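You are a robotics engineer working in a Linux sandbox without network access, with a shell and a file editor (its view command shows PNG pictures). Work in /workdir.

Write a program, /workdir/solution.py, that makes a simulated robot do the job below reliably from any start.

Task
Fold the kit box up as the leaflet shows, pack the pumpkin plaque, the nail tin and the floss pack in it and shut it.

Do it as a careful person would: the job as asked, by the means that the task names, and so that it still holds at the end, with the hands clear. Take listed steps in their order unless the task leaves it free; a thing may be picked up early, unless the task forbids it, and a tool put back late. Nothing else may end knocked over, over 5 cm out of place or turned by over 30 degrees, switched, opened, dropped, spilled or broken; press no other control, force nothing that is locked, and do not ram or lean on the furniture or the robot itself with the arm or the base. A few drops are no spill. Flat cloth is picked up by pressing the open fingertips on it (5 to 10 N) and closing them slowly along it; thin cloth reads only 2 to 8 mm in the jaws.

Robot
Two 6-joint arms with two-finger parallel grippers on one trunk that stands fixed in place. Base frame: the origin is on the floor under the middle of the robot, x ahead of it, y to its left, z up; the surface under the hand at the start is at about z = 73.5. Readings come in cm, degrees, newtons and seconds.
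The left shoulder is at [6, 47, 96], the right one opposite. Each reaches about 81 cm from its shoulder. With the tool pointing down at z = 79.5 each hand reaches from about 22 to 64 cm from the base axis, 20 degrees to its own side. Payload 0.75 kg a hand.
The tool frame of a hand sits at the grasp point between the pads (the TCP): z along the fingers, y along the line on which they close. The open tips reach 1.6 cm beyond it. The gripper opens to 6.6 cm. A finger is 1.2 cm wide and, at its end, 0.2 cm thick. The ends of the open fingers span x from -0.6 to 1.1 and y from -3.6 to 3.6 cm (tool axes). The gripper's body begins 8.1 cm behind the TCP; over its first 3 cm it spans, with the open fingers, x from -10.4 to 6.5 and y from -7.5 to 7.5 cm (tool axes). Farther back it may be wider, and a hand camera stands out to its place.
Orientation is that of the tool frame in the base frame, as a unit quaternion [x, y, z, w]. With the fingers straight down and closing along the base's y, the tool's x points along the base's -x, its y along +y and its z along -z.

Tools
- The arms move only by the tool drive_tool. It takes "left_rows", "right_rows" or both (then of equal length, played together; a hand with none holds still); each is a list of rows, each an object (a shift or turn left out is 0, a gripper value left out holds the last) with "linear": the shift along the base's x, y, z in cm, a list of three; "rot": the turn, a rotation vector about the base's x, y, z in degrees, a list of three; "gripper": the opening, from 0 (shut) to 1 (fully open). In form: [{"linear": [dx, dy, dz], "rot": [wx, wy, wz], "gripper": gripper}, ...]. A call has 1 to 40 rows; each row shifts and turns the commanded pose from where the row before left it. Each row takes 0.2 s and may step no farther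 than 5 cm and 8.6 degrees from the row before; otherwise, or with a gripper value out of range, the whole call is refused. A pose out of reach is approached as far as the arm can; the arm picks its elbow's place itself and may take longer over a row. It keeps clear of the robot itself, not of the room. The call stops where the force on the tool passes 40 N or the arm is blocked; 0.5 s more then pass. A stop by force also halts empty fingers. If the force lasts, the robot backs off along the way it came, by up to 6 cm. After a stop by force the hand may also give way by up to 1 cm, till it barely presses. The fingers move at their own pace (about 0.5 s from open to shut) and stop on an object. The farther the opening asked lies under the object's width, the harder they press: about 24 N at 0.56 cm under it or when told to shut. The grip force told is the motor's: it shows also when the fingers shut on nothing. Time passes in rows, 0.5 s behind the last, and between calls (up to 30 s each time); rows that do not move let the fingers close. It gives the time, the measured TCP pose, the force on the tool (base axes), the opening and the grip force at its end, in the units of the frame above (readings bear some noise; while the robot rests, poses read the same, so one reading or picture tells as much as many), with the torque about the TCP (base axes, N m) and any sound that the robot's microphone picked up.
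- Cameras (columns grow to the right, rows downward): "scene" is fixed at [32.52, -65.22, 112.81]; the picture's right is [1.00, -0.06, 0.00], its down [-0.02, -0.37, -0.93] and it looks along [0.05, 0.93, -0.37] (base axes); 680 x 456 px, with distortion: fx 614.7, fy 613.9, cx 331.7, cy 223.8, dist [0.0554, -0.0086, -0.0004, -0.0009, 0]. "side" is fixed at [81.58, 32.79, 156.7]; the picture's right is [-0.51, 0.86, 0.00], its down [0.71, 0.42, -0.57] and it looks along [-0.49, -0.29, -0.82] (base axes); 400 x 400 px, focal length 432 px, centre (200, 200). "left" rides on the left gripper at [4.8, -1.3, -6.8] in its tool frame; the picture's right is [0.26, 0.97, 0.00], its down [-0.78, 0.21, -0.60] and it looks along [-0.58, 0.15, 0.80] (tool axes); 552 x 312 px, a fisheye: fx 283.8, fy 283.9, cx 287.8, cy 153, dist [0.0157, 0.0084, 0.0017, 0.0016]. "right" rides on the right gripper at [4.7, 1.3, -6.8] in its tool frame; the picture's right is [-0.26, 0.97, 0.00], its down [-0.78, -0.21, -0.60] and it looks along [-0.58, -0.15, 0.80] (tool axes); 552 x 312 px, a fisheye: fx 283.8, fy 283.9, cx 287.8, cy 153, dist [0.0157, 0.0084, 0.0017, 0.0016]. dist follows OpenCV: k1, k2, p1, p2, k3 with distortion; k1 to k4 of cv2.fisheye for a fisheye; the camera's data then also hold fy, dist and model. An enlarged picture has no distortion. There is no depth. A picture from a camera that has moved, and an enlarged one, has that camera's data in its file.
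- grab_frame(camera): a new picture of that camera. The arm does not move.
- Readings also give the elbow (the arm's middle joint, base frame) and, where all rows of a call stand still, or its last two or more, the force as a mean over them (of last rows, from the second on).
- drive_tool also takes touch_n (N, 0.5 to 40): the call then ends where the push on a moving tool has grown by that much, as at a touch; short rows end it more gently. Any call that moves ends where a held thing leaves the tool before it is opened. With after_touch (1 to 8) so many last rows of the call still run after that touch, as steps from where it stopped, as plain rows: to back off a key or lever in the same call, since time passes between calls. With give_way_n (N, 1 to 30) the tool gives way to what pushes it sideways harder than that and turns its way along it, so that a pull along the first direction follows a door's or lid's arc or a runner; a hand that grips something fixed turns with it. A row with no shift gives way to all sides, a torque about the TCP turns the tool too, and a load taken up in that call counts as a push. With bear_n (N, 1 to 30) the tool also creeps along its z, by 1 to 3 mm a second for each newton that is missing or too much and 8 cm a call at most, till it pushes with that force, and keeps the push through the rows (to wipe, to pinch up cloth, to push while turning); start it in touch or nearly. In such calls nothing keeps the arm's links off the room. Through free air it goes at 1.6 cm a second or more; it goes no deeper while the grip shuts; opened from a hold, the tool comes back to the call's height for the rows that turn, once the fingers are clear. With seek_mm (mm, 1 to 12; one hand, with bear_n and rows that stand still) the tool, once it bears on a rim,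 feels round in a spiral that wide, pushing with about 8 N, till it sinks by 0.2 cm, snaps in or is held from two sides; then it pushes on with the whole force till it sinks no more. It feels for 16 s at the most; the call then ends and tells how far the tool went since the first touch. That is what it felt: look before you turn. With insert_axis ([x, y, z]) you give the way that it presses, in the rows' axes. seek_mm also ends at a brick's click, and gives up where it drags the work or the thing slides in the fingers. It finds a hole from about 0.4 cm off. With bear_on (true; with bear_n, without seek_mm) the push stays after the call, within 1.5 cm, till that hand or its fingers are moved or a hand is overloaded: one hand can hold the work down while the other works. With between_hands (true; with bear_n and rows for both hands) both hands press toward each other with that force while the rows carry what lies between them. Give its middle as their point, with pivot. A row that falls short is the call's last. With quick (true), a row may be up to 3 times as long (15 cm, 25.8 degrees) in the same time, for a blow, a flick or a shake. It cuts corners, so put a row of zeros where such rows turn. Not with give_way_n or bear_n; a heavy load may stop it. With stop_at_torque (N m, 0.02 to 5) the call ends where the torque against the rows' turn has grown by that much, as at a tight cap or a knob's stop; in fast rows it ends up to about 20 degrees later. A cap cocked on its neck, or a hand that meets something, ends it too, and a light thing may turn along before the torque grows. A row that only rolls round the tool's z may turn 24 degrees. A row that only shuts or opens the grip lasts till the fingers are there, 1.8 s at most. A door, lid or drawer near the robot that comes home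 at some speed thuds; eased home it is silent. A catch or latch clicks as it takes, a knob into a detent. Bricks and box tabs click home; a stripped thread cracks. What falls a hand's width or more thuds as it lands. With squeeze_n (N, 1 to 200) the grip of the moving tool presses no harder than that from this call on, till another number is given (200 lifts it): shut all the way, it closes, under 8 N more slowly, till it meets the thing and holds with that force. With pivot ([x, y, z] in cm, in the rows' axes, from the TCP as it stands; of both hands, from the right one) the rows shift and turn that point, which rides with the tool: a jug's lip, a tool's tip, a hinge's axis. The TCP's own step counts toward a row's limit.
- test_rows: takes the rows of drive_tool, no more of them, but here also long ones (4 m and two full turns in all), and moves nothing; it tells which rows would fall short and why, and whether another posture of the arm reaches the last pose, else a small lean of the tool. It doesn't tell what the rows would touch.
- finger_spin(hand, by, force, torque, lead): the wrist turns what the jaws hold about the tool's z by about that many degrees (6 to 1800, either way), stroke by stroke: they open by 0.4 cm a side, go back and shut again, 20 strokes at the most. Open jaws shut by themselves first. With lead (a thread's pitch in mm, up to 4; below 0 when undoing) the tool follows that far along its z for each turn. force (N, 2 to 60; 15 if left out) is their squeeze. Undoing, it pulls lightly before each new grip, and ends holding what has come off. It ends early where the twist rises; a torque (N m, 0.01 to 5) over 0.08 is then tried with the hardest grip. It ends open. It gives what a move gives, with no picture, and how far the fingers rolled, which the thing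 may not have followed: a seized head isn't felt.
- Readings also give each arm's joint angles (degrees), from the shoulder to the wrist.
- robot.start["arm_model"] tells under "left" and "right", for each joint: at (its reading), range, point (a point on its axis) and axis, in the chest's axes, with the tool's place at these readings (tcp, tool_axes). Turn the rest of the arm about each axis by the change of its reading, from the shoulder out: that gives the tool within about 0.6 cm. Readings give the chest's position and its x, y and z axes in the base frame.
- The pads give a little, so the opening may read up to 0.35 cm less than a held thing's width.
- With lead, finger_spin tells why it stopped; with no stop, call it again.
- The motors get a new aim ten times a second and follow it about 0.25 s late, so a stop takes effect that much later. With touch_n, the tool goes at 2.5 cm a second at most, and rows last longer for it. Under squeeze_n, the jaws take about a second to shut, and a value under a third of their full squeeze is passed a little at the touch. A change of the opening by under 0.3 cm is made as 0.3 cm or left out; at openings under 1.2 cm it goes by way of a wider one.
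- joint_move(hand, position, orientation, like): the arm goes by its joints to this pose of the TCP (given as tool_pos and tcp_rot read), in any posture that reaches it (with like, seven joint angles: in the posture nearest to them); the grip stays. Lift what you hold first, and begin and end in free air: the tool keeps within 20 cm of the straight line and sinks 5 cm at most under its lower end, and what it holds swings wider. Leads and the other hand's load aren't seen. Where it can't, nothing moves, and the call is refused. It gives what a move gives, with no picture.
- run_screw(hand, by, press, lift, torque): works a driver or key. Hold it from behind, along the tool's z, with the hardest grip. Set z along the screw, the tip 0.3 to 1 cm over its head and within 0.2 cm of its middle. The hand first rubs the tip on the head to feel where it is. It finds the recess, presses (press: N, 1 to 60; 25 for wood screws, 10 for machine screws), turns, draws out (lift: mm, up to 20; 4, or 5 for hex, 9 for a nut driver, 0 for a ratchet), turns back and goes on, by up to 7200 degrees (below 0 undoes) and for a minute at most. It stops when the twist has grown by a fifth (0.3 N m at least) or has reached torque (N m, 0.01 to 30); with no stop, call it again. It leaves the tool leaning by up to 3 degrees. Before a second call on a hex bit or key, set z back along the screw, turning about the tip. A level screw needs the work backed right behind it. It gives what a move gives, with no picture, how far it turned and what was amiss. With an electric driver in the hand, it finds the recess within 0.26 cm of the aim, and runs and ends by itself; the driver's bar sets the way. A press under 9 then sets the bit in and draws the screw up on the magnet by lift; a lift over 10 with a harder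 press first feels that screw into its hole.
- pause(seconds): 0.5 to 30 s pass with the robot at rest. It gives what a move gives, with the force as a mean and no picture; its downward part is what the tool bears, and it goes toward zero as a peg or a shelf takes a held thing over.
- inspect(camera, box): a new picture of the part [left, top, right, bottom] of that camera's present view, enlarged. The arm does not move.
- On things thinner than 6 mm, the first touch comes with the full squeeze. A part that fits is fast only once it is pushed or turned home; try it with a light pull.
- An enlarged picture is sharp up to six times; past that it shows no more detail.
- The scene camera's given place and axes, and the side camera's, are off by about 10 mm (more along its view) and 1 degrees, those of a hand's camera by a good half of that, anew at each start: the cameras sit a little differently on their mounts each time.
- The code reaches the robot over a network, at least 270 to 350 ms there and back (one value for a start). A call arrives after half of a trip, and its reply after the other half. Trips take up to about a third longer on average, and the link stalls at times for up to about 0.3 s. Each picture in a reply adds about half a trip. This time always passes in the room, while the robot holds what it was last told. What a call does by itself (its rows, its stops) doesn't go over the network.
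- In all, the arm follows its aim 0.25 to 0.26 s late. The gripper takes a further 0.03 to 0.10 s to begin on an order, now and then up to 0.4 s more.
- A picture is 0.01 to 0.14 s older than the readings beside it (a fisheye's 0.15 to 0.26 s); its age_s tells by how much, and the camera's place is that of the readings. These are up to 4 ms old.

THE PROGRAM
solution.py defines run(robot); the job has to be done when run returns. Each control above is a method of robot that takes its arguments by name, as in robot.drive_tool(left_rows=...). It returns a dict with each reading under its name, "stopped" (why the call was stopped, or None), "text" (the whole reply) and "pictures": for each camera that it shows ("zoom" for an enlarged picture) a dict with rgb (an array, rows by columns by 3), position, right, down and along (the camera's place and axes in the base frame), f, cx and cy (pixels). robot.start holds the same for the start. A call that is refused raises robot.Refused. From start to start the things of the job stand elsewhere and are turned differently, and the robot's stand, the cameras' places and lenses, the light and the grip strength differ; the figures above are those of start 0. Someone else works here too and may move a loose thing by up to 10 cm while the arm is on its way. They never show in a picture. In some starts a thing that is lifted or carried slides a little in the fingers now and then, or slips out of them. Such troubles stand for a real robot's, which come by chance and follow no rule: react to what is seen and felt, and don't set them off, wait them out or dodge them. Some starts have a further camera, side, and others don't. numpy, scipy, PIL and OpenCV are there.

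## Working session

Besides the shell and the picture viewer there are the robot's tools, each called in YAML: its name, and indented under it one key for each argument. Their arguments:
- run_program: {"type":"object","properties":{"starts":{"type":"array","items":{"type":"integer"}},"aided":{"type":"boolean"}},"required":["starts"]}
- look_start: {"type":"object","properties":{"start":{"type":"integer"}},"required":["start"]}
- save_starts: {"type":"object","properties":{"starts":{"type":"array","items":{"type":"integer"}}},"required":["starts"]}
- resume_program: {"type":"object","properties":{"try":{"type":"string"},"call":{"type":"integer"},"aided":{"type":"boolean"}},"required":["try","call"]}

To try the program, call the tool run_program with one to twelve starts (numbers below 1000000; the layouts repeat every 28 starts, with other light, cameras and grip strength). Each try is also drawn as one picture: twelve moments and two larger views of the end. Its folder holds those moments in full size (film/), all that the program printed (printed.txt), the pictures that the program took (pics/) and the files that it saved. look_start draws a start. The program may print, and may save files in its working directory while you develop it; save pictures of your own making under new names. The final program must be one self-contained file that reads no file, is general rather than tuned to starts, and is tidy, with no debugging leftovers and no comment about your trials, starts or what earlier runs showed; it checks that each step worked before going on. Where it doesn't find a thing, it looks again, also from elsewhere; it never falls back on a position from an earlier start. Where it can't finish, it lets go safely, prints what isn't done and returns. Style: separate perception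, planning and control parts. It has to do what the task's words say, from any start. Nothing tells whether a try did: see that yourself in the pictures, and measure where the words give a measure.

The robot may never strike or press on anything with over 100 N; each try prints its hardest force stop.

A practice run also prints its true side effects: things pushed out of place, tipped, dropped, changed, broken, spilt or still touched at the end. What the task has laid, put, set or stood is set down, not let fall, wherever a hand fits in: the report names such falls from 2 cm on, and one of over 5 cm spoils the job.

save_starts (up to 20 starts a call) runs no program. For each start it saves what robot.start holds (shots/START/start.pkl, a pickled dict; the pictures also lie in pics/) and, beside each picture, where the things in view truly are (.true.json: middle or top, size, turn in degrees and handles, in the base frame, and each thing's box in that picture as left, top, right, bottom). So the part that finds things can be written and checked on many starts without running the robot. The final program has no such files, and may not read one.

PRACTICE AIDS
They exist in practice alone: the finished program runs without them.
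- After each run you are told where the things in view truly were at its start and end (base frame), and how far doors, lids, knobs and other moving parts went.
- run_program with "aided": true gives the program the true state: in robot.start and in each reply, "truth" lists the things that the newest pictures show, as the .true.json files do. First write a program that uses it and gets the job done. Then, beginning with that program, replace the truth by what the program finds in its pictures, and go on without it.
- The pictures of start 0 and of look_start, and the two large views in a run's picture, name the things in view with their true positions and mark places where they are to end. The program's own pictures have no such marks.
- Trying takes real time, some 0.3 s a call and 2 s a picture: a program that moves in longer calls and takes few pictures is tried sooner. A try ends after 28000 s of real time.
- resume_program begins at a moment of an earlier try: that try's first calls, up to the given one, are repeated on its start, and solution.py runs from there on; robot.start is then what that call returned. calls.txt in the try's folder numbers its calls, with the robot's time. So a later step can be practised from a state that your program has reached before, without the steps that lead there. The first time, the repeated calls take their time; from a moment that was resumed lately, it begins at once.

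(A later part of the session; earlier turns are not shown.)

```bash
cd /workdir && ls && ls src tools && wc -l src/*.py tools/*.py
```

```text
notes
pics
runs
shots
solution.py
src
start0
tools
src:
a_geom.py
b_model.py
c_view.py
d_fit.py
e_arm.py
g_ctrl.py
h_crease.py
k_job.py

tools:
an1.py
an2.py
cam.py
dev.py
e.py
e0.py
e_old030.py
f1.py
f2.py
f3.py
f4.py
f5.py
f6.py
f7.py
f8.py
f9.py
lay.py
lg
lib.py
mk.py
mont.py
off.py
use_a.py
use_b.py
use_c.py
use_d.py
use_e.py
x0.py
x1.py
x2.py
    50 src/a_geom.py
    86 src/b_model.py
    53 src/c_view.py
   153 src/d_fit.py
   161 src/e_arm.py
   164 src/g_ctrl.py
    50 src/h_crease.py
    67 src/k_job.py
    17 tools/an1.py
    20 tools/an2.py
    25 tools/cam.py
    60 tools/dev.py
     2 tools/e.py
    49 tools/e0.py
    21 tools/e_old030.py
    38 tools/f1.py
    14 tools/f2.py
    26 tools/f3.py
    13 tools/f4.py
    67 tools/f5.py
    20 tools/f6.py
    15 tools/f7.py
    10 tools/f8.py
    19 tools/f9.py
    29 tools/lay.py
     6 tools/lib.py
     8 tools/mk.py
    10 tools/mont.py
    10 tools/off.py
    62 tools/use_a.py
    52 tools/use_b.py
    23 tools/use_c.py
    43 tools/use_d.py
   101 tools/use_e.py
    78 tools/x0.py
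    87 tools/x1.py
    99 tools/x2.py
  1808 total
```

```bash
cd /workdir && cat src/a_geom.py src/b_model.py src/c_view.py
```

```text
import re
from collections import namedtuple

import cv2
import numpy as np
from scipy.ndimage import gaussian_filter1d
from scipy.spatial.transform import Rotation

# ---------------------------------------------------------------- geometry
X, Y, Z = np.eye(3)
TABLE = 73.5


def turn(axis, degrees):
    return cv2.Rodrigues(np.asarray(axis, float) * np.radians(degrees))[0]


def rotvec(matrix):
    return Rotation.from_matrix(matrix).as_rotvec(degrees=True)


def frame(rotation=np.eye(3), origin=(0, 0, 0)):
    pose = np.eye(4)
    pose[:3, :3], pose[:3, 3] = rotation, origin
    return pose


def twist(six):
    """The frame given by a shift (cm) and a rotation vector (degrees)."""
    return frame(turn(six[3:], 1.0), six[:3])


def untwist(pose):
    return np.r_[pose[:3, 3], rotvec(pose[:3, :3])]


def about(point, axis, degrees):
    rotation = turn(axis, degrees)
    return frame(rotation, point - rotation @ point)


def apply(pose, points):
    return np.asarray(points, float) @ pose[:3, :3].T + pose[:3, 3]


def unit(vectors):
    return vectors / (np.linalg.norm(vectors, axis=-1, keepdims=True) + 1e-12)


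inv = np.linalg.inv


# ---------------------------------------------------------------- the kit box
# Box frame: origin in the middle of the base, at half the card's thickness; y points to the lid.
HALF_CARD = 0.15


class Panel:
    """A stiff piece of the blank; hinge, outward direction and outline are given for the flat blank."""

    def __init__(self, parent, hinge, outward, outline):
        self.parent = parent
        self.hinge, self.outward = np.r_[hinge, 0.0], np.r_[outward, 0.0]
        self.axis = np.cross(self.outward, Z)
        corners = np.array(outline, float)
        if cv2.contourArea(corners.astype(np.float32), True) < 0:
            corners = corners[::-1]
        self.corners = corners
        self.depth = np.max((corners - hinge) @ outward)

    def holds(self, xy):
        a, b = self.corners, np.roll(self.corners, -1, 0)
        x, y = xy[:, :1], xy[:, 1:2]
        crossing = a[:, 0] + (y - a[:, 1]) * (b[:, 0] - a[:, 0]) / (b[:, 1] - a[:, 1] + 1e-12)
        return (((a[:, 1] > y) != (b[:, 1] > y)) & (x < crossing)).sum(1) % 2 == 1


def mirrored(half):
    return half + [(-x, y) for x, y in half[::-1]]


def make_panels():
    panels = {
        'base': Panel(None, (0, 0), (1, 0), mirrored([(7.65, -7.65), (7.65, 7.65)])),
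        'front': Panel('base', (0, -7.65), (0, -1), mirrored([(7.8, -7.65), (7.8, -12.96)])),
        'top': Panel('front', (0, -12.96), (0, -1), mirrored([(7.35, -12.96), (7.33, -13.64)])),
        'inner': Panel('top', (0, -13.64), (0, -1), mirrored(
            [(7.33, -13.64), (7.08, -18.62), (5.99, -18.62), (5.7, -18.9), (2.7, -18.9), (2.4, -18.62)])),
        'back': Panel('base', (0, 7.65), (0, 1), mirrored([(7.67, 7.65), (7.67, 12.95)])),
        'lid': Panel('back', (0, 12.95), (0, 1), mirrored([(7.28, 12.95), (7.28, 27.2)])),
        'flap': Panel('lid', (0, 27.2), (0, 1), mirrored([(6.72, 27.2), (5.6, 31.62)])),
    }
    side = [(7.65, -7.35), (12.97, -7.35), (12.97, 7.35), (7.65, 7.35)]
    ear = [(8.0, 7.35), (12.78, 7.35), (12.78, 11.2), (11.8, 13.21), (8.0, 13.21)]
    wing = [(7.28, 13.44), (8.12, 13.62), (8.96, 14.15), (9.93, 15.18), (10.88, 16.62), (11.73, 18.32),
            (11.73, 24.75), (7.28, 26.48)]
    for name, s in (('left', -1), ('right', 1)):
        panels[name + ' side'] = Panel('base', (7.65 * s, 0), (s, 0), np.multiply(side, (s, 1)))
        panels[name + ' wing'] = Panel('lid', (7.14 * s, 21.5), (s, 0), np.multiply(wing, (s, 1)))
        for end, t in (('front', -1), ('back', 1)):
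            panels[f'{name} {end} ear'] = Panel(name + ' side', (12.8 * s, 7.35 * t), (0, t), np.multiply(ear, (s, t)))
    return panels


PANELS = make_panels()
SLOTS = [Panel('base', (0, 0), (1, 0), np.multiply([(2.36, -7.23), (6.04, -7.23), (6.04, -6.77), (2.36, -6.77)], (s, 1)))
         for s in (-1, 1)]


def panel_frames(angles):
    """For each panel, the frame that takes its flat coordinates to the box frame."""
    frames = {}
    for name, panel in PANELS.items():
        frames[name] = np.eye(4) if panel.parent is None else (
            frames[panel.parent] @ about(panel.hinge, panel.axis, angles.get(name, 0.0)))
    return frames


def cut_edges(spacing=0.4):
    """Points along the card's cut edges: panel number, flat position, outward normal."""
    owners, points, normals = [], [], []
    outlines = list(enumerate(p.corners for p in PANELS.values())) + [(0, slot.corners[::-1]) for slot in SLOTS]
    for owner, corners in outlines:
        for a, b in zip(corners, np.roll(corners, -1, 0)):
            count = int(np.linalg.norm(b - a) / spacing)
            xy = a + np.outer((np.arange(count) + 0.5) / max(count, 1), b - a)
            normal = unit(np.array([b[1] - a[1], a[0] - b[0]]))
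            beyond = xy + 0.12 * normal
            free = ~np.any([p.holds(beyond) for p in PANELS.values()], 0) | np.any([s.holds(beyond) for s in SLOTS], 0)
            owners += [owner] * free.sum()
            points += [np.r_[p, 0] for p in xy[free]]
            normals += [np.r_[normal, 0]] * free.sum()
    return np.array(owners), np.array(points), np.array(normals)


EDGE_OWNER, EDGE_POINT, EDGE_NORMAL = cut_edges()


# ---------------------------------------------------------------- perception: pictures
class View:
    """A picture with its lens model; pose takes camera coordinates to the base frame, as the robot tells it."""

    def __init__(self, picture):
        self.rgb = np.asarray(picture['rgb'], np.float32)
        self.pose = frame(np.column_stack([picture[k] for k in ('right', 'down', 'along')]), picture['position'])
        self.focal = np.array([picture['f'], picture.get('fy', picture['f'])])
        self.centre = np.array([picture['cx'], picture['cy']])
        self.fisheye = picture.get('model') == 'fisheye'
        self.dist = np.array(picture.get('dist', np.zeros(5)), float)
        self.size = np.array(self.rgb.shape[1::-1])
        self.hidden = np.zeros(self.rgb.shape[:2], np.uint8)

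    def pixels(self, points):
        x, y, z = np.moveaxis(points, -1, 0)
        k = self.dist
        if self.fisheye:
            r = np.hypot(x, y) + 1e-9
            t = np.minimum(np.arctan2(r, z), 1.5)
            scale = t * np.polyval([k[3], k[2], k[1], k[0], 1], t * t) / r
        else:
            z = np.maximum(z, 1e-3)
            scale = np.polyval([k[4], k[1], k[0], 1], np.minimum((x * x + y * y) / (z * z), 1)) / z
        return np.stack([x * scale, y * scale], -1) * self.focal + self.centre

    def rays(self, pixels):
        flat = (np.asarray(pixels, float) - self.centre) / self.focal
        r = np.linalg.norm(flat, axis=-1, keepdims=True) + 1e-9
        k, t = self.dist, r
        terms = [k[3], k[2], k[1], k[0], 1] if self.fisheye else [k[4], k[1], k[0], 1]
        for _ in range(8):
            t = r / np.polyval(terms, t * t)
        t = t if self.fisheye else np.arctan(t)
        return np.concatenate([flat / r * np.sin(t), np.cos(t)], -1)

    def sees(self, pixels, margin=3):
        inside = np.all((pixels >= margin) & (pixels <= self.size - 1 - margin), -1)
        u, v = np.moveaxis(np.clip(pixels, 0, self.size - 1).round().astype(int), -1, 0)
        return inside & (self.hidden[v, u] == 0)

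    def sample(self, pixels):
        if pixels.size == 0:
            return np.zeros(pixels.shape[:-1] + (3,), np.float32)
        return cv2.remap(self.rgb, pixels.astype(np.float32), None, cv2.INTER_LINEAR, borderMode=cv2.BORDER_REPLICATE)

    def hide(self, points, margin=5):
        """Leave out the part of the picture that the hull of these points (camera coordinates) covers."""
        hull = cv2.convexHull(self.pixels(points).round().astype(np.int32))
        cv2.fillConvexPoly(self.hidden, hull, 1)
        cv2.polylines(self.hidden, [hull], True, 1, 2 * margin)
```

```bash
cd /workdir && cat src/d_fit.py src/e_arm.py
```

```text
# ---------------------------------------------------------------- perception: fitting the box to a picture
def card_colour(rgb):
    """About 0 for grey, white and green, 0.1 to 0.25 for the card."""
    return (rgb[..., 0] - rgb[..., 2]) / (rgb.sum(-1) + 40)


def first_hit(eye, points, frames):
    """Where the ray from the eye through each point first meets card (1 at the point), per panel."""
    hits = np.full((len(PANELS), len(points)), np.inf)
    for row, (name, panel) in zip(hits, PANELS.items()):
        back = inv(frames[name])
        start = apply(back, eye)
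        way = apply(back, points) - start
        t = (np.sign(start[2]) * HALF_CARD - start[2]) / (way[:, 2] + 1e-9)
        met = (t > 0) & panel.holds(start[:2] + t[:, None] * way[:, :2])
        row[met] = t[met]
    return hits


class Rims:
    """The rims of the card's faces that a camera (pose in the box frame) should see, as points in its picture."""

    def __init__(self, view, camera, angles, only=None):
        frames, eye = panel_frames(angles), camera[:3, 3]
        keep = np.ones(len(EDGE_OWNER), bool) if only is None else np.isin(EDGE_OWNER, only)
        owner = EDGE_OWNER[keep]
        poses = np.array(list(frames.values()))[owner]
        normal, face = np.einsum('nij,nj->ni', poses[:, :3, :3], EDGE_NORMAL[keep]), poses[:, :3, 2]
        middle = np.einsum('nij,nj->ni', poses[:, :3, :3], EDGE_POINT[keep]) + poses[:, :3, 3]
        sight = unit(eye - middle)
        facing = np.sum(face * sight, 1)
        points = middle + np.sign(facing)[:, None] * HALF_CARD * face
        pixels, along, out = (view.pixels(apply(inv(camera), points + 0.02 * d))
                              for d in (0, np.cross(face, normal), normal))
        across = unit((along - pixels) @ [[0, 1], [-1, 0]])
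        across *= np.sign(np.sum((out - pixels) * across, 1))[:, None]
        keep = view.sees(pixels) & (np.abs(facing) > 0.12)
        hits = first_hit(eye, points[keep], frames)
        hits[owner[keep], np.arange(keep.sum())] = np.inf
        keep[keep] = hits.min(0, initial=np.inf) > 0.99
        self.view, self.owner, self.points = view, owner[keep], points[keep]
        self.pixels, self.across = pixels[keep], across[keep]
        backed = first_hit(eye, (points + 0.15 * normal)[keep], frames).min(0, initial=np.inf) < np.inf
        self.either_way = backed & (np.sum(normal * sight, 1)[keep] < 0.2)

    def measure(self, reach, blur):
        """How far (pixels) from each point the picture has a fitting edge, and its contrast."""
        steps = np.arange(-reach - 4, reach + 4.1, 0.5)
        pixels = self.pixels[:, None] + self.across[:, None] * steps[:, None]
        rgb = gaussian_filter1d(self.view.sample(pixels), 2 * blur, axis=1)
        slope, inner = -np.gradient(rgb, axis=1)[:, 8:-8] * 5 * blur, rgb[:, 4:-12]
        fall = slope[..., 0]
        contrast = np.where(self.either_way[:, None], np.abs(fall), np.maximum(fall, fall - slope[..., 2]))
        contrast = contrast / (inner[..., 0] + 30) * (card_colour(inner) > 0.035) * self.view.sees(pixels[:, 8:-8])
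        steps, rows = steps[8:-8], np.arange(len(pixels))
        peak = (contrast >= np.roll(contrast, 1, 1)) & (contrast >= np.roll(contrast, -1, 1))
        merit = peak * np.sqrt(np.maximum(contrast, 0)) * (1 - 0.6 * (steps / (reach + 1)) ** 2)
        best = merit[:, 1:-1].argmax(1) + 1
        a, b, c = (contrast[rows, best + i] for i in (-1, 0, 1))
        return steps[best] + 0.5 * np.clip(0.5 * (a - c) / (a - 2 * b + c - 1e-9), -1, 1), b * peak[rows, best]


def moved_by(hinge):
    """Numbers of the panels that turn with this hinge."""
    names = [hinge]
    for name, panel in PANELS.items():
        if panel.parent in names:
            names.append(name)
    return [list(PANELS).index(name) for name in names]


def search_angle(view, camera, angles, hinge, low, high):
    """The angle of one hinge at which the picture shows most of its panels' rims."""
    def merit(angle):
        offset, contrast = Rims(view, camera, {**angles, hinge: angle}, moved_by(hinge)).measure(3, 1.0)
        return np.sum(np.minimum(contrast / 0.15, 1) * np.exp(-(offset / 2.5) ** 2) - 0.3)
    return max(np.arange(low, high + 0.1, 2.0), key=merit)


def fit_rims(view, camera, angles, slack, reach):
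    """Move the box and its hinges till the rims lie on the picture's edges.

    slack holds the standard deviations: under 'box' those of the box's twist, under 'camera' those of
    the camera's, else of hinge angles. Gives the two twists, the angles, their covariance, the share
    of the rims that was found and their number.
    """
    hinges = [name for name in slack if name in PANELS]
    prior = 1 / np.r_[slack['box'], slack['camera'], [slack[name] for name in hinges]] ** 2
    x, reaches = np.zeros(len(prior)), [r for r in (40, 30, 20, 14, 9, 6, 4, 3, 2.5) if r <= reach]
    for reach in reaches + [2.5]:
        now = {**angles, **{name: angles.get(name, 0) + d for name, d in zip(hinges, x[12:])}}
        lens = inv(twist(x[:6])) @ camera @ twist(x[6:12])
        rims, frames = Rims(view, lens, now), panel_frames(now)
        offset, contrast = rims.measure(reach, max(0.8, reach / 12))
        local = apply(inv(lens), rims.points)
        pull = np.stack([np.sum((view.pixels(local + 1e-3 * e) - rims.pixels) * rims.across, 1) for e in np.eye(3)], 1) * 1e3
        pull_box = pull @ lens[:3, :3].T
        columns = [pull_box, np.radians(np.cross(rims.points, pull_box)), -pull, -np.radians(np.cross(local, pull))]
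        for name in hinges:
            axis, point = frames[name][:3, :3] @ PANELS[name].axis, apply(frames[name], PANELS[name].hinge)
            columns.append(np.radians(np.cross(rims.points - point, pull_box) @ axis * np.isin(rims.owner, moved_by(name)))[:, None])
        jacobian, scale, step = np.hstack(columns), max(0.7, reach / 5), 0 * x
        for _ in range(6):
            miss = offset - jacobian @ step
            weight = np.clip(contrast / 0.15, 0, 1) * (contrast > 0.04) / (1 + (miss / scale) ** 2) / (2 * scale) ** 2
            information = jacobian.T @ (jacobian * weight[:, None]) + np.diag(prior)
            step = np.linalg.solve(information, jacobian.T @ (weight * offset) - prior * x)
        x = x + step
    found = (np.abs(miss) < 1.5) & (contrast > 0.04)
    now = {**angles, **{name: angles.get(name, 0) + d for name, d in zip(hinges, x[12:])}}
    return Fit(x[:6], x[6:12], now, inv(information), found.sum() / max(len(found), 1), int(found.sum()))


Fit = namedtuple('Fit', 'box camera angles covariance share count')


def on_table(view, camera, xs, ys, height):
    """The picture as it falls on a level plane: colours over the grid xs by ys, and where it is seen."""
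    grid = np.stack(np.meshgrid(xs, ys, [height], indexing='ij'), -1)[:, :, 0]
    local = apply(inv(camera), grid)
    pixels = view.pixels(local)
    return view.sample(pixels), view.sees(pixels) & (local[..., 2] > 1)


def find_blank(views):
    """The flat blank's pose, to a centimetre or two, from (view, camera pose) pairs; and the share of it that showed."""
    xs, ys = np.arange(-15.0, 100), np.arange(-45.0, 85)
    votes = np.zeros((len(xs), len(ys)), np.float32)
    for view, camera in views:
        rgb, seen = on_table(view, camera, xs, ys, TABLE + 2 * HALF_CARD)
        votes += seen * np.where((card_colour(rgb) > 0.06) & (rgb[..., 0] > 1.04 * rgb[..., 1]), 1, -1)
    grid = np.stack(np.meshgrid(*[np.arange(-36.0, 37)] * 2, indexing='ij'), -1).reshape(-1, 2)
    best = (-np.inf, None)
    for yaw in range(-180, 180, 3):
        flat = grid @ turn(Z, yaw)[:2, :2]
        shape = np.any([p.holds(flat) for p in PANELS.values()], 0).reshape(73, 73).astype(np.float32)
        ring = cv2.dilate(shape, np.ones((5, 5))) - shape
        score = cv2.matchTemplate(np.clip(votes, -1, 1), shape - 0.5 * ring, cv2.TM_CCORR) / shape.sum()
        i, j = np.unravel_index(score.argmax(), score.shape)
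        if score[i, j] > best[0]:
            best = (score[i, j], lying(xs[i + 36], ys[j + 36], yaw))
    return best[1], best[0]


def lying(x, y, yaw):
    """The frame of the box when it lies on the table there."""
    return frame(turn(Z, yaw), (x, y, TABLE + HALF_CARD))


def place_of(pose):
    return np.array([pose[0, 3], pose[1, 3], np.degrees(np.arctan2(pose[1, 0], pose[0, 0]))])


# ---------------------------------------------------------------- the arms' geometry
# An arm is 'left' or 'right'. Its hand's pose is that of the frame between the fingers' ends, with the tool's axes.
SIGN = {'left': -1, 'right': 1}
UPPER_ARM, UPPER_BEND, FOREARM, WRIST_TO_TCP = 30.59, 11.23, 30.0, 20.0
ENDS = frame(origin=(0.36, 0, 1.41))
OPEN, FINGER_HALF_WIDTH = 6.6, 0.48
JOINT_RANGE = np.array([[-175, -104, 2, -175, 0, -175], [175, 70, 178, 175, 126, 175]])


def shoulder(side):
    return np.array([6.0, -47.0 * SIGN[side], 96.0])


def links(side, q):
    """Axes of the six joints, a point on each, and the hand's pose."""
    s, top = SIGN[side], shoulder(side)
    swing = turn(Z, s * q[0])
    forearm = swing @ turn(Y, q[1] + q[2])
    rolled = forearm @ turn(Z, s * q[3])
    hand = rolled @ turn(Y, q[4]) @ turn(Z, s * q[5])
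    elbow = top + swing @ turn(Y, q[1] + UPPER_BEND)[:, 2] * UPPER_ARM
    wrist = elbow + forearm[:, 2] * FOREARM
    axes = np.array([s * Z, swing[:, 1], swing[:, 1], s * forearm[:, 2], rolled[:, 1], s * hand[:, 2]])
    return axes, np.array([top, top, elbow, wrist, wrist, wrist]), frame(hand, wrist + hand[:, 2] * WRIST_TO_TCP) @ ENDS


def joint_angles(side, hand):
    """The joints for a pose of the hand; beyond reach, those of the stretched arm."""
    s = SIGN[side]
    wrist = apply(hand @ inv(ENDS), -WRIST_TO_TCP * Z) - shoulder(side)
    span = np.linalg.norm(wrist)
    rise, drop = (np.degrees(np.arccos(np.clip((a * a + span * span - b * b) / (2 * a * span), -1, 1)))
                  for a, b in ((UPPER_ARM, FOREARM), (FOREARM, UPPER_ARM)))
    swing, slant = np.degrees([np.arctan2(wrist[1], wrist[0]), np.arctan2(np.hypot(*wrist[:2]), wrist[2])])
    rest = (turn(Z, swing) @ turn(Y, slant + drop)).T @ hand[:3, :3]
    roll, bend, spin = np.degrees([np.arctan2(rest[1, 2], rest[0, 2]), np.arccos(np.clip(rest[2, 2], -1, 1)),
                                   np.arctan2(rest[2, 1], -rest[2, 0])])
    return np.array([s * swing, slant - rise - UPPER_BEND, rise + drop + UPPER_BEND, s * roll, bend, s * spin])


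def weight_levers(q):
    """How far out the elbow's and the shoulder's load hangs, for 1 at about half a metre."""
    forearm = np.sin(np.radians(q[1] + q[2]))
    return np.array([(UPPER_ARM * np.sin(np.radians(q[1] + UPPER_BEND)) + FOREARM * forearm) / 50, forearm])


# Balls (x, y, z, radius) round the hand that the robot keeps clear of its own beam.
HAND_BALLS = np.array([(x, s * y, z, r) for s in (-1, 1) for x, y, z, r in (
    (-0.2, 3.2, -2.7, 2.5), (-0.2, 3.3, -7.0, 3.8), (-0.3, 4.3, -10.3, 4.3), (-9.4, 1.1, -12.1, 3.2),
    (-6.0, 0.0, -13.0, 3.0), (4.6, 1.1, -9.4, 2.4), (2.9, 0.0, -13.2, 3.4))])
BEAM_EDGE, BEAM_TOP, BEAM_BOTTOM, FOOT_RADIUS = 17.0, 82.5, 77.5, 11.0


def leeway(side, q):
    """How far the arm is from its joints' ends, its singular poses and the robot's body; about in cm."""
    centres = apply(links(side, q)[2], HAND_BALLS[:, :3])
    beam = np.hypot(np.maximum(centres[:, 0] - BEAM_EDGE, 0), np.maximum(centres[:, 2] - BEAM_TOP, 0))
    beam += np.minimum(centres[:, 0] - BEAM_EDGE, 0) * (centres[:, 2] < BEAM_TOP)
    foot = np.linalg.norm((centres - shoulder(side))[:, :2], axis=1) - FOOT_RADIUS
    joints = np.minimum(q - (-170, -100, 26, -160, 9, -170), (170, 68, 172, 160, 122, 170) - q) / 4
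    return min(joints.min(), (np.minimum(beam, foot) - HAND_BALLS[:, 3]).min() - 0.6)


def downward(yaw=0.0, lean=0.0, toward=0.0):
    """The hand's axes: fingers down and closing along y turned by yaw, then leant with the wrist toward that heading."""
    return turn(turn(Z, toward)[:, 1], lean) @ turn(Z, yaw) @ np.diag([-1.0, 1, -1])


def finger_hull(sign, opening):
    depth = np.linspace(0, 8.5, 7)[:, None]
    edges = [((-0.5, 0, 0), (-0.36, 0.06, -1)), ((0.5, 0, 0), (0.25, 0.06, -1)),
             ((-0.5, 0.2, 0), (-0.36, 0.5, -1)), ((0.5, 0.2, 0), (0.25, 0.5, -1))]
    return (np.vstack([start + depth * way for start, way in edges]) + Y * opening / 2) * (1, sign, 1)


def finger_outline():
    """Points on the open fingers' outline near their ends, as the hand's camera sees it, and its direction there."""
    depth, across = np.linspace(0.3, 2.5, 8)[:, None], np.linspace(-0.3, 0.3, 4)[:, None]
    far, near = np.array([-0.35, 0.095, -1]), np.array([0.197, 0.45, -1])
    points = np.vstack([depth * far - 0.485 * X, across * X, depth * near + (0.485, 0.2, 0)]) + 3.26 * Y
    ways = np.vstack([0 * depth - far, 0 * across + X, 0 * depth + near])
    return np.vstack([points, points * (1, -1, 1)]), np.vstack([ways, ways * (-1, 1, -1)])


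# ---------------------------------------------------------------- perception: calibrating an arm and its camera
class Calibration:
    """Errors of the joints' readings (6), the camera's mount (6), the arm's height (1) and its sag (2).

    The anchor ties the arm's frame to that of the other arm.
    """
    SPREAD = np.array([0.01, 1, 1, 2.5, 2, 2] + [0.7] * 3 + [0.6] * 3 + [0.2, 0.4, 0.4])

    def __init__(self, side, lens, errors=np.zeros(15), anchor=np.eye(4)):
        self.side, self.nominal_lens, self.errors, self.anchor = side, lens, errors, anchor
        self.lens, self.stand = lens @ twist(errors[6:12]), anchor @ frame(origin=errors[12] * Z)

    def anchored(self, shift):
        return Calibration(self.side, self.nominal_lens, self.errors, shift @ self.anchor)

    def offsets(self, q):
        return self.errors[:6] + np.r_[0, self.errors[13:] * weight_levers(q), 0, 0, 0]

    def hand(self, q):
        """The hand's true pose at these readings."""
        return self.stand @ links(self.side, q + self.offsets(q))[2]

    def readings(self, hand):
        q = joint_angles(self.side, inv(self.stand) @ hand)
        return q - self.offsets(q)

    def joints_of(self, view):
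        return joint_angles(self.side, view.pose @ inv(self.nominal_lens))

    def camera(self, view):
        return self.hand(self.joints_of(view)) @ self.lens

    def finger_pixels(self, view):
        points, ways = finger_outline()
        pixels, ahead = (view.pixels(apply(inv(self.lens), p)) for p in (points, points + 0.01 * ways))
        return pixels, unit(ahead - pixels) @ [[0, -1], [1, 0]]

    def finger_edges(self, view, reach):
        """Where the picture goes from dark finger to bright ground near each point of the outline."""
        pixels, across = self.finger_pixels(view)
        steps = np.arange(-reach, reach + 0.1, 0.25)
        slope = gaussian_filter1d(view.sample(pixels[:, None] + across[:, None] * steps[:, None]).mean(-1), 3, order=1)
        return pixels + across * steps[slope.argmax(1)][:, None]

    def refined(self, sightings, box, fingers=None):
        """The calibration and the box's pose that explain the sightings (joints, camera in the box frame, covariance).

        fingers is a view of the open fingers against a bright ground. Also gives each sighting's misfit.
        """
        roots = [np.linalg.cholesky(inv(covariance + np.diag([0.06] * 3 + [0.12] * 3) ** 2)).T for *_, covariance in sightings]

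        def unpack(x):
            return Calibration(self.side, self.nominal_lens, x[:15], self.anchor), box @ frame(turn(Z, x[17]), (*x[15:17], 0))

        def misses(x, edges):
            trial, pose = unpack(x)
            parts = [root @ untwist(inv(pose @ camera) @ trial.hand(q) @ trial.lens)
                     for (q, camera, _), root in zip(sightings, roots)]
            if edges is not None:
                pixels, across = trial.finger_pixels(fingers)
                parts.append(np.sum((pixels - edges) * across, 1) / 0.7)
            return np.concatenate(parts + [x / np.r_[self.SPREAD, 5, 5, 10]])

        x = np.r_[self.errors, 0, 0, 0]
        for reach in (None, None, None) if fingers is None else (None, 14, 14, 10, 6, 4, 3):
            edges = reach and unpack(x)[0].finger_edges(fingers, reach)
            miss = misses(x, edges)
            jacobian = np.stack([misses(x + 1e-4 * e, edges) - miss for e in np.eye(18)], 1) * 1e4
            step = 0 * x
            for robust in (np.inf, 8, 4, 3, 2):
                weight = 1 / (1 + ((miss + jacobian @ step) / robust) ** 2)
                weight[-18:] = 1
                step = -np.linalg.solve(jacobian.T @ (jacobian * weight[:, None]), jacobian.T @ (weight * miss))
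            x = x + step
        return *unpack(x), np.linalg.norm(misses(x, None)[:-18].reshape(-1, 6), axis=1)
```

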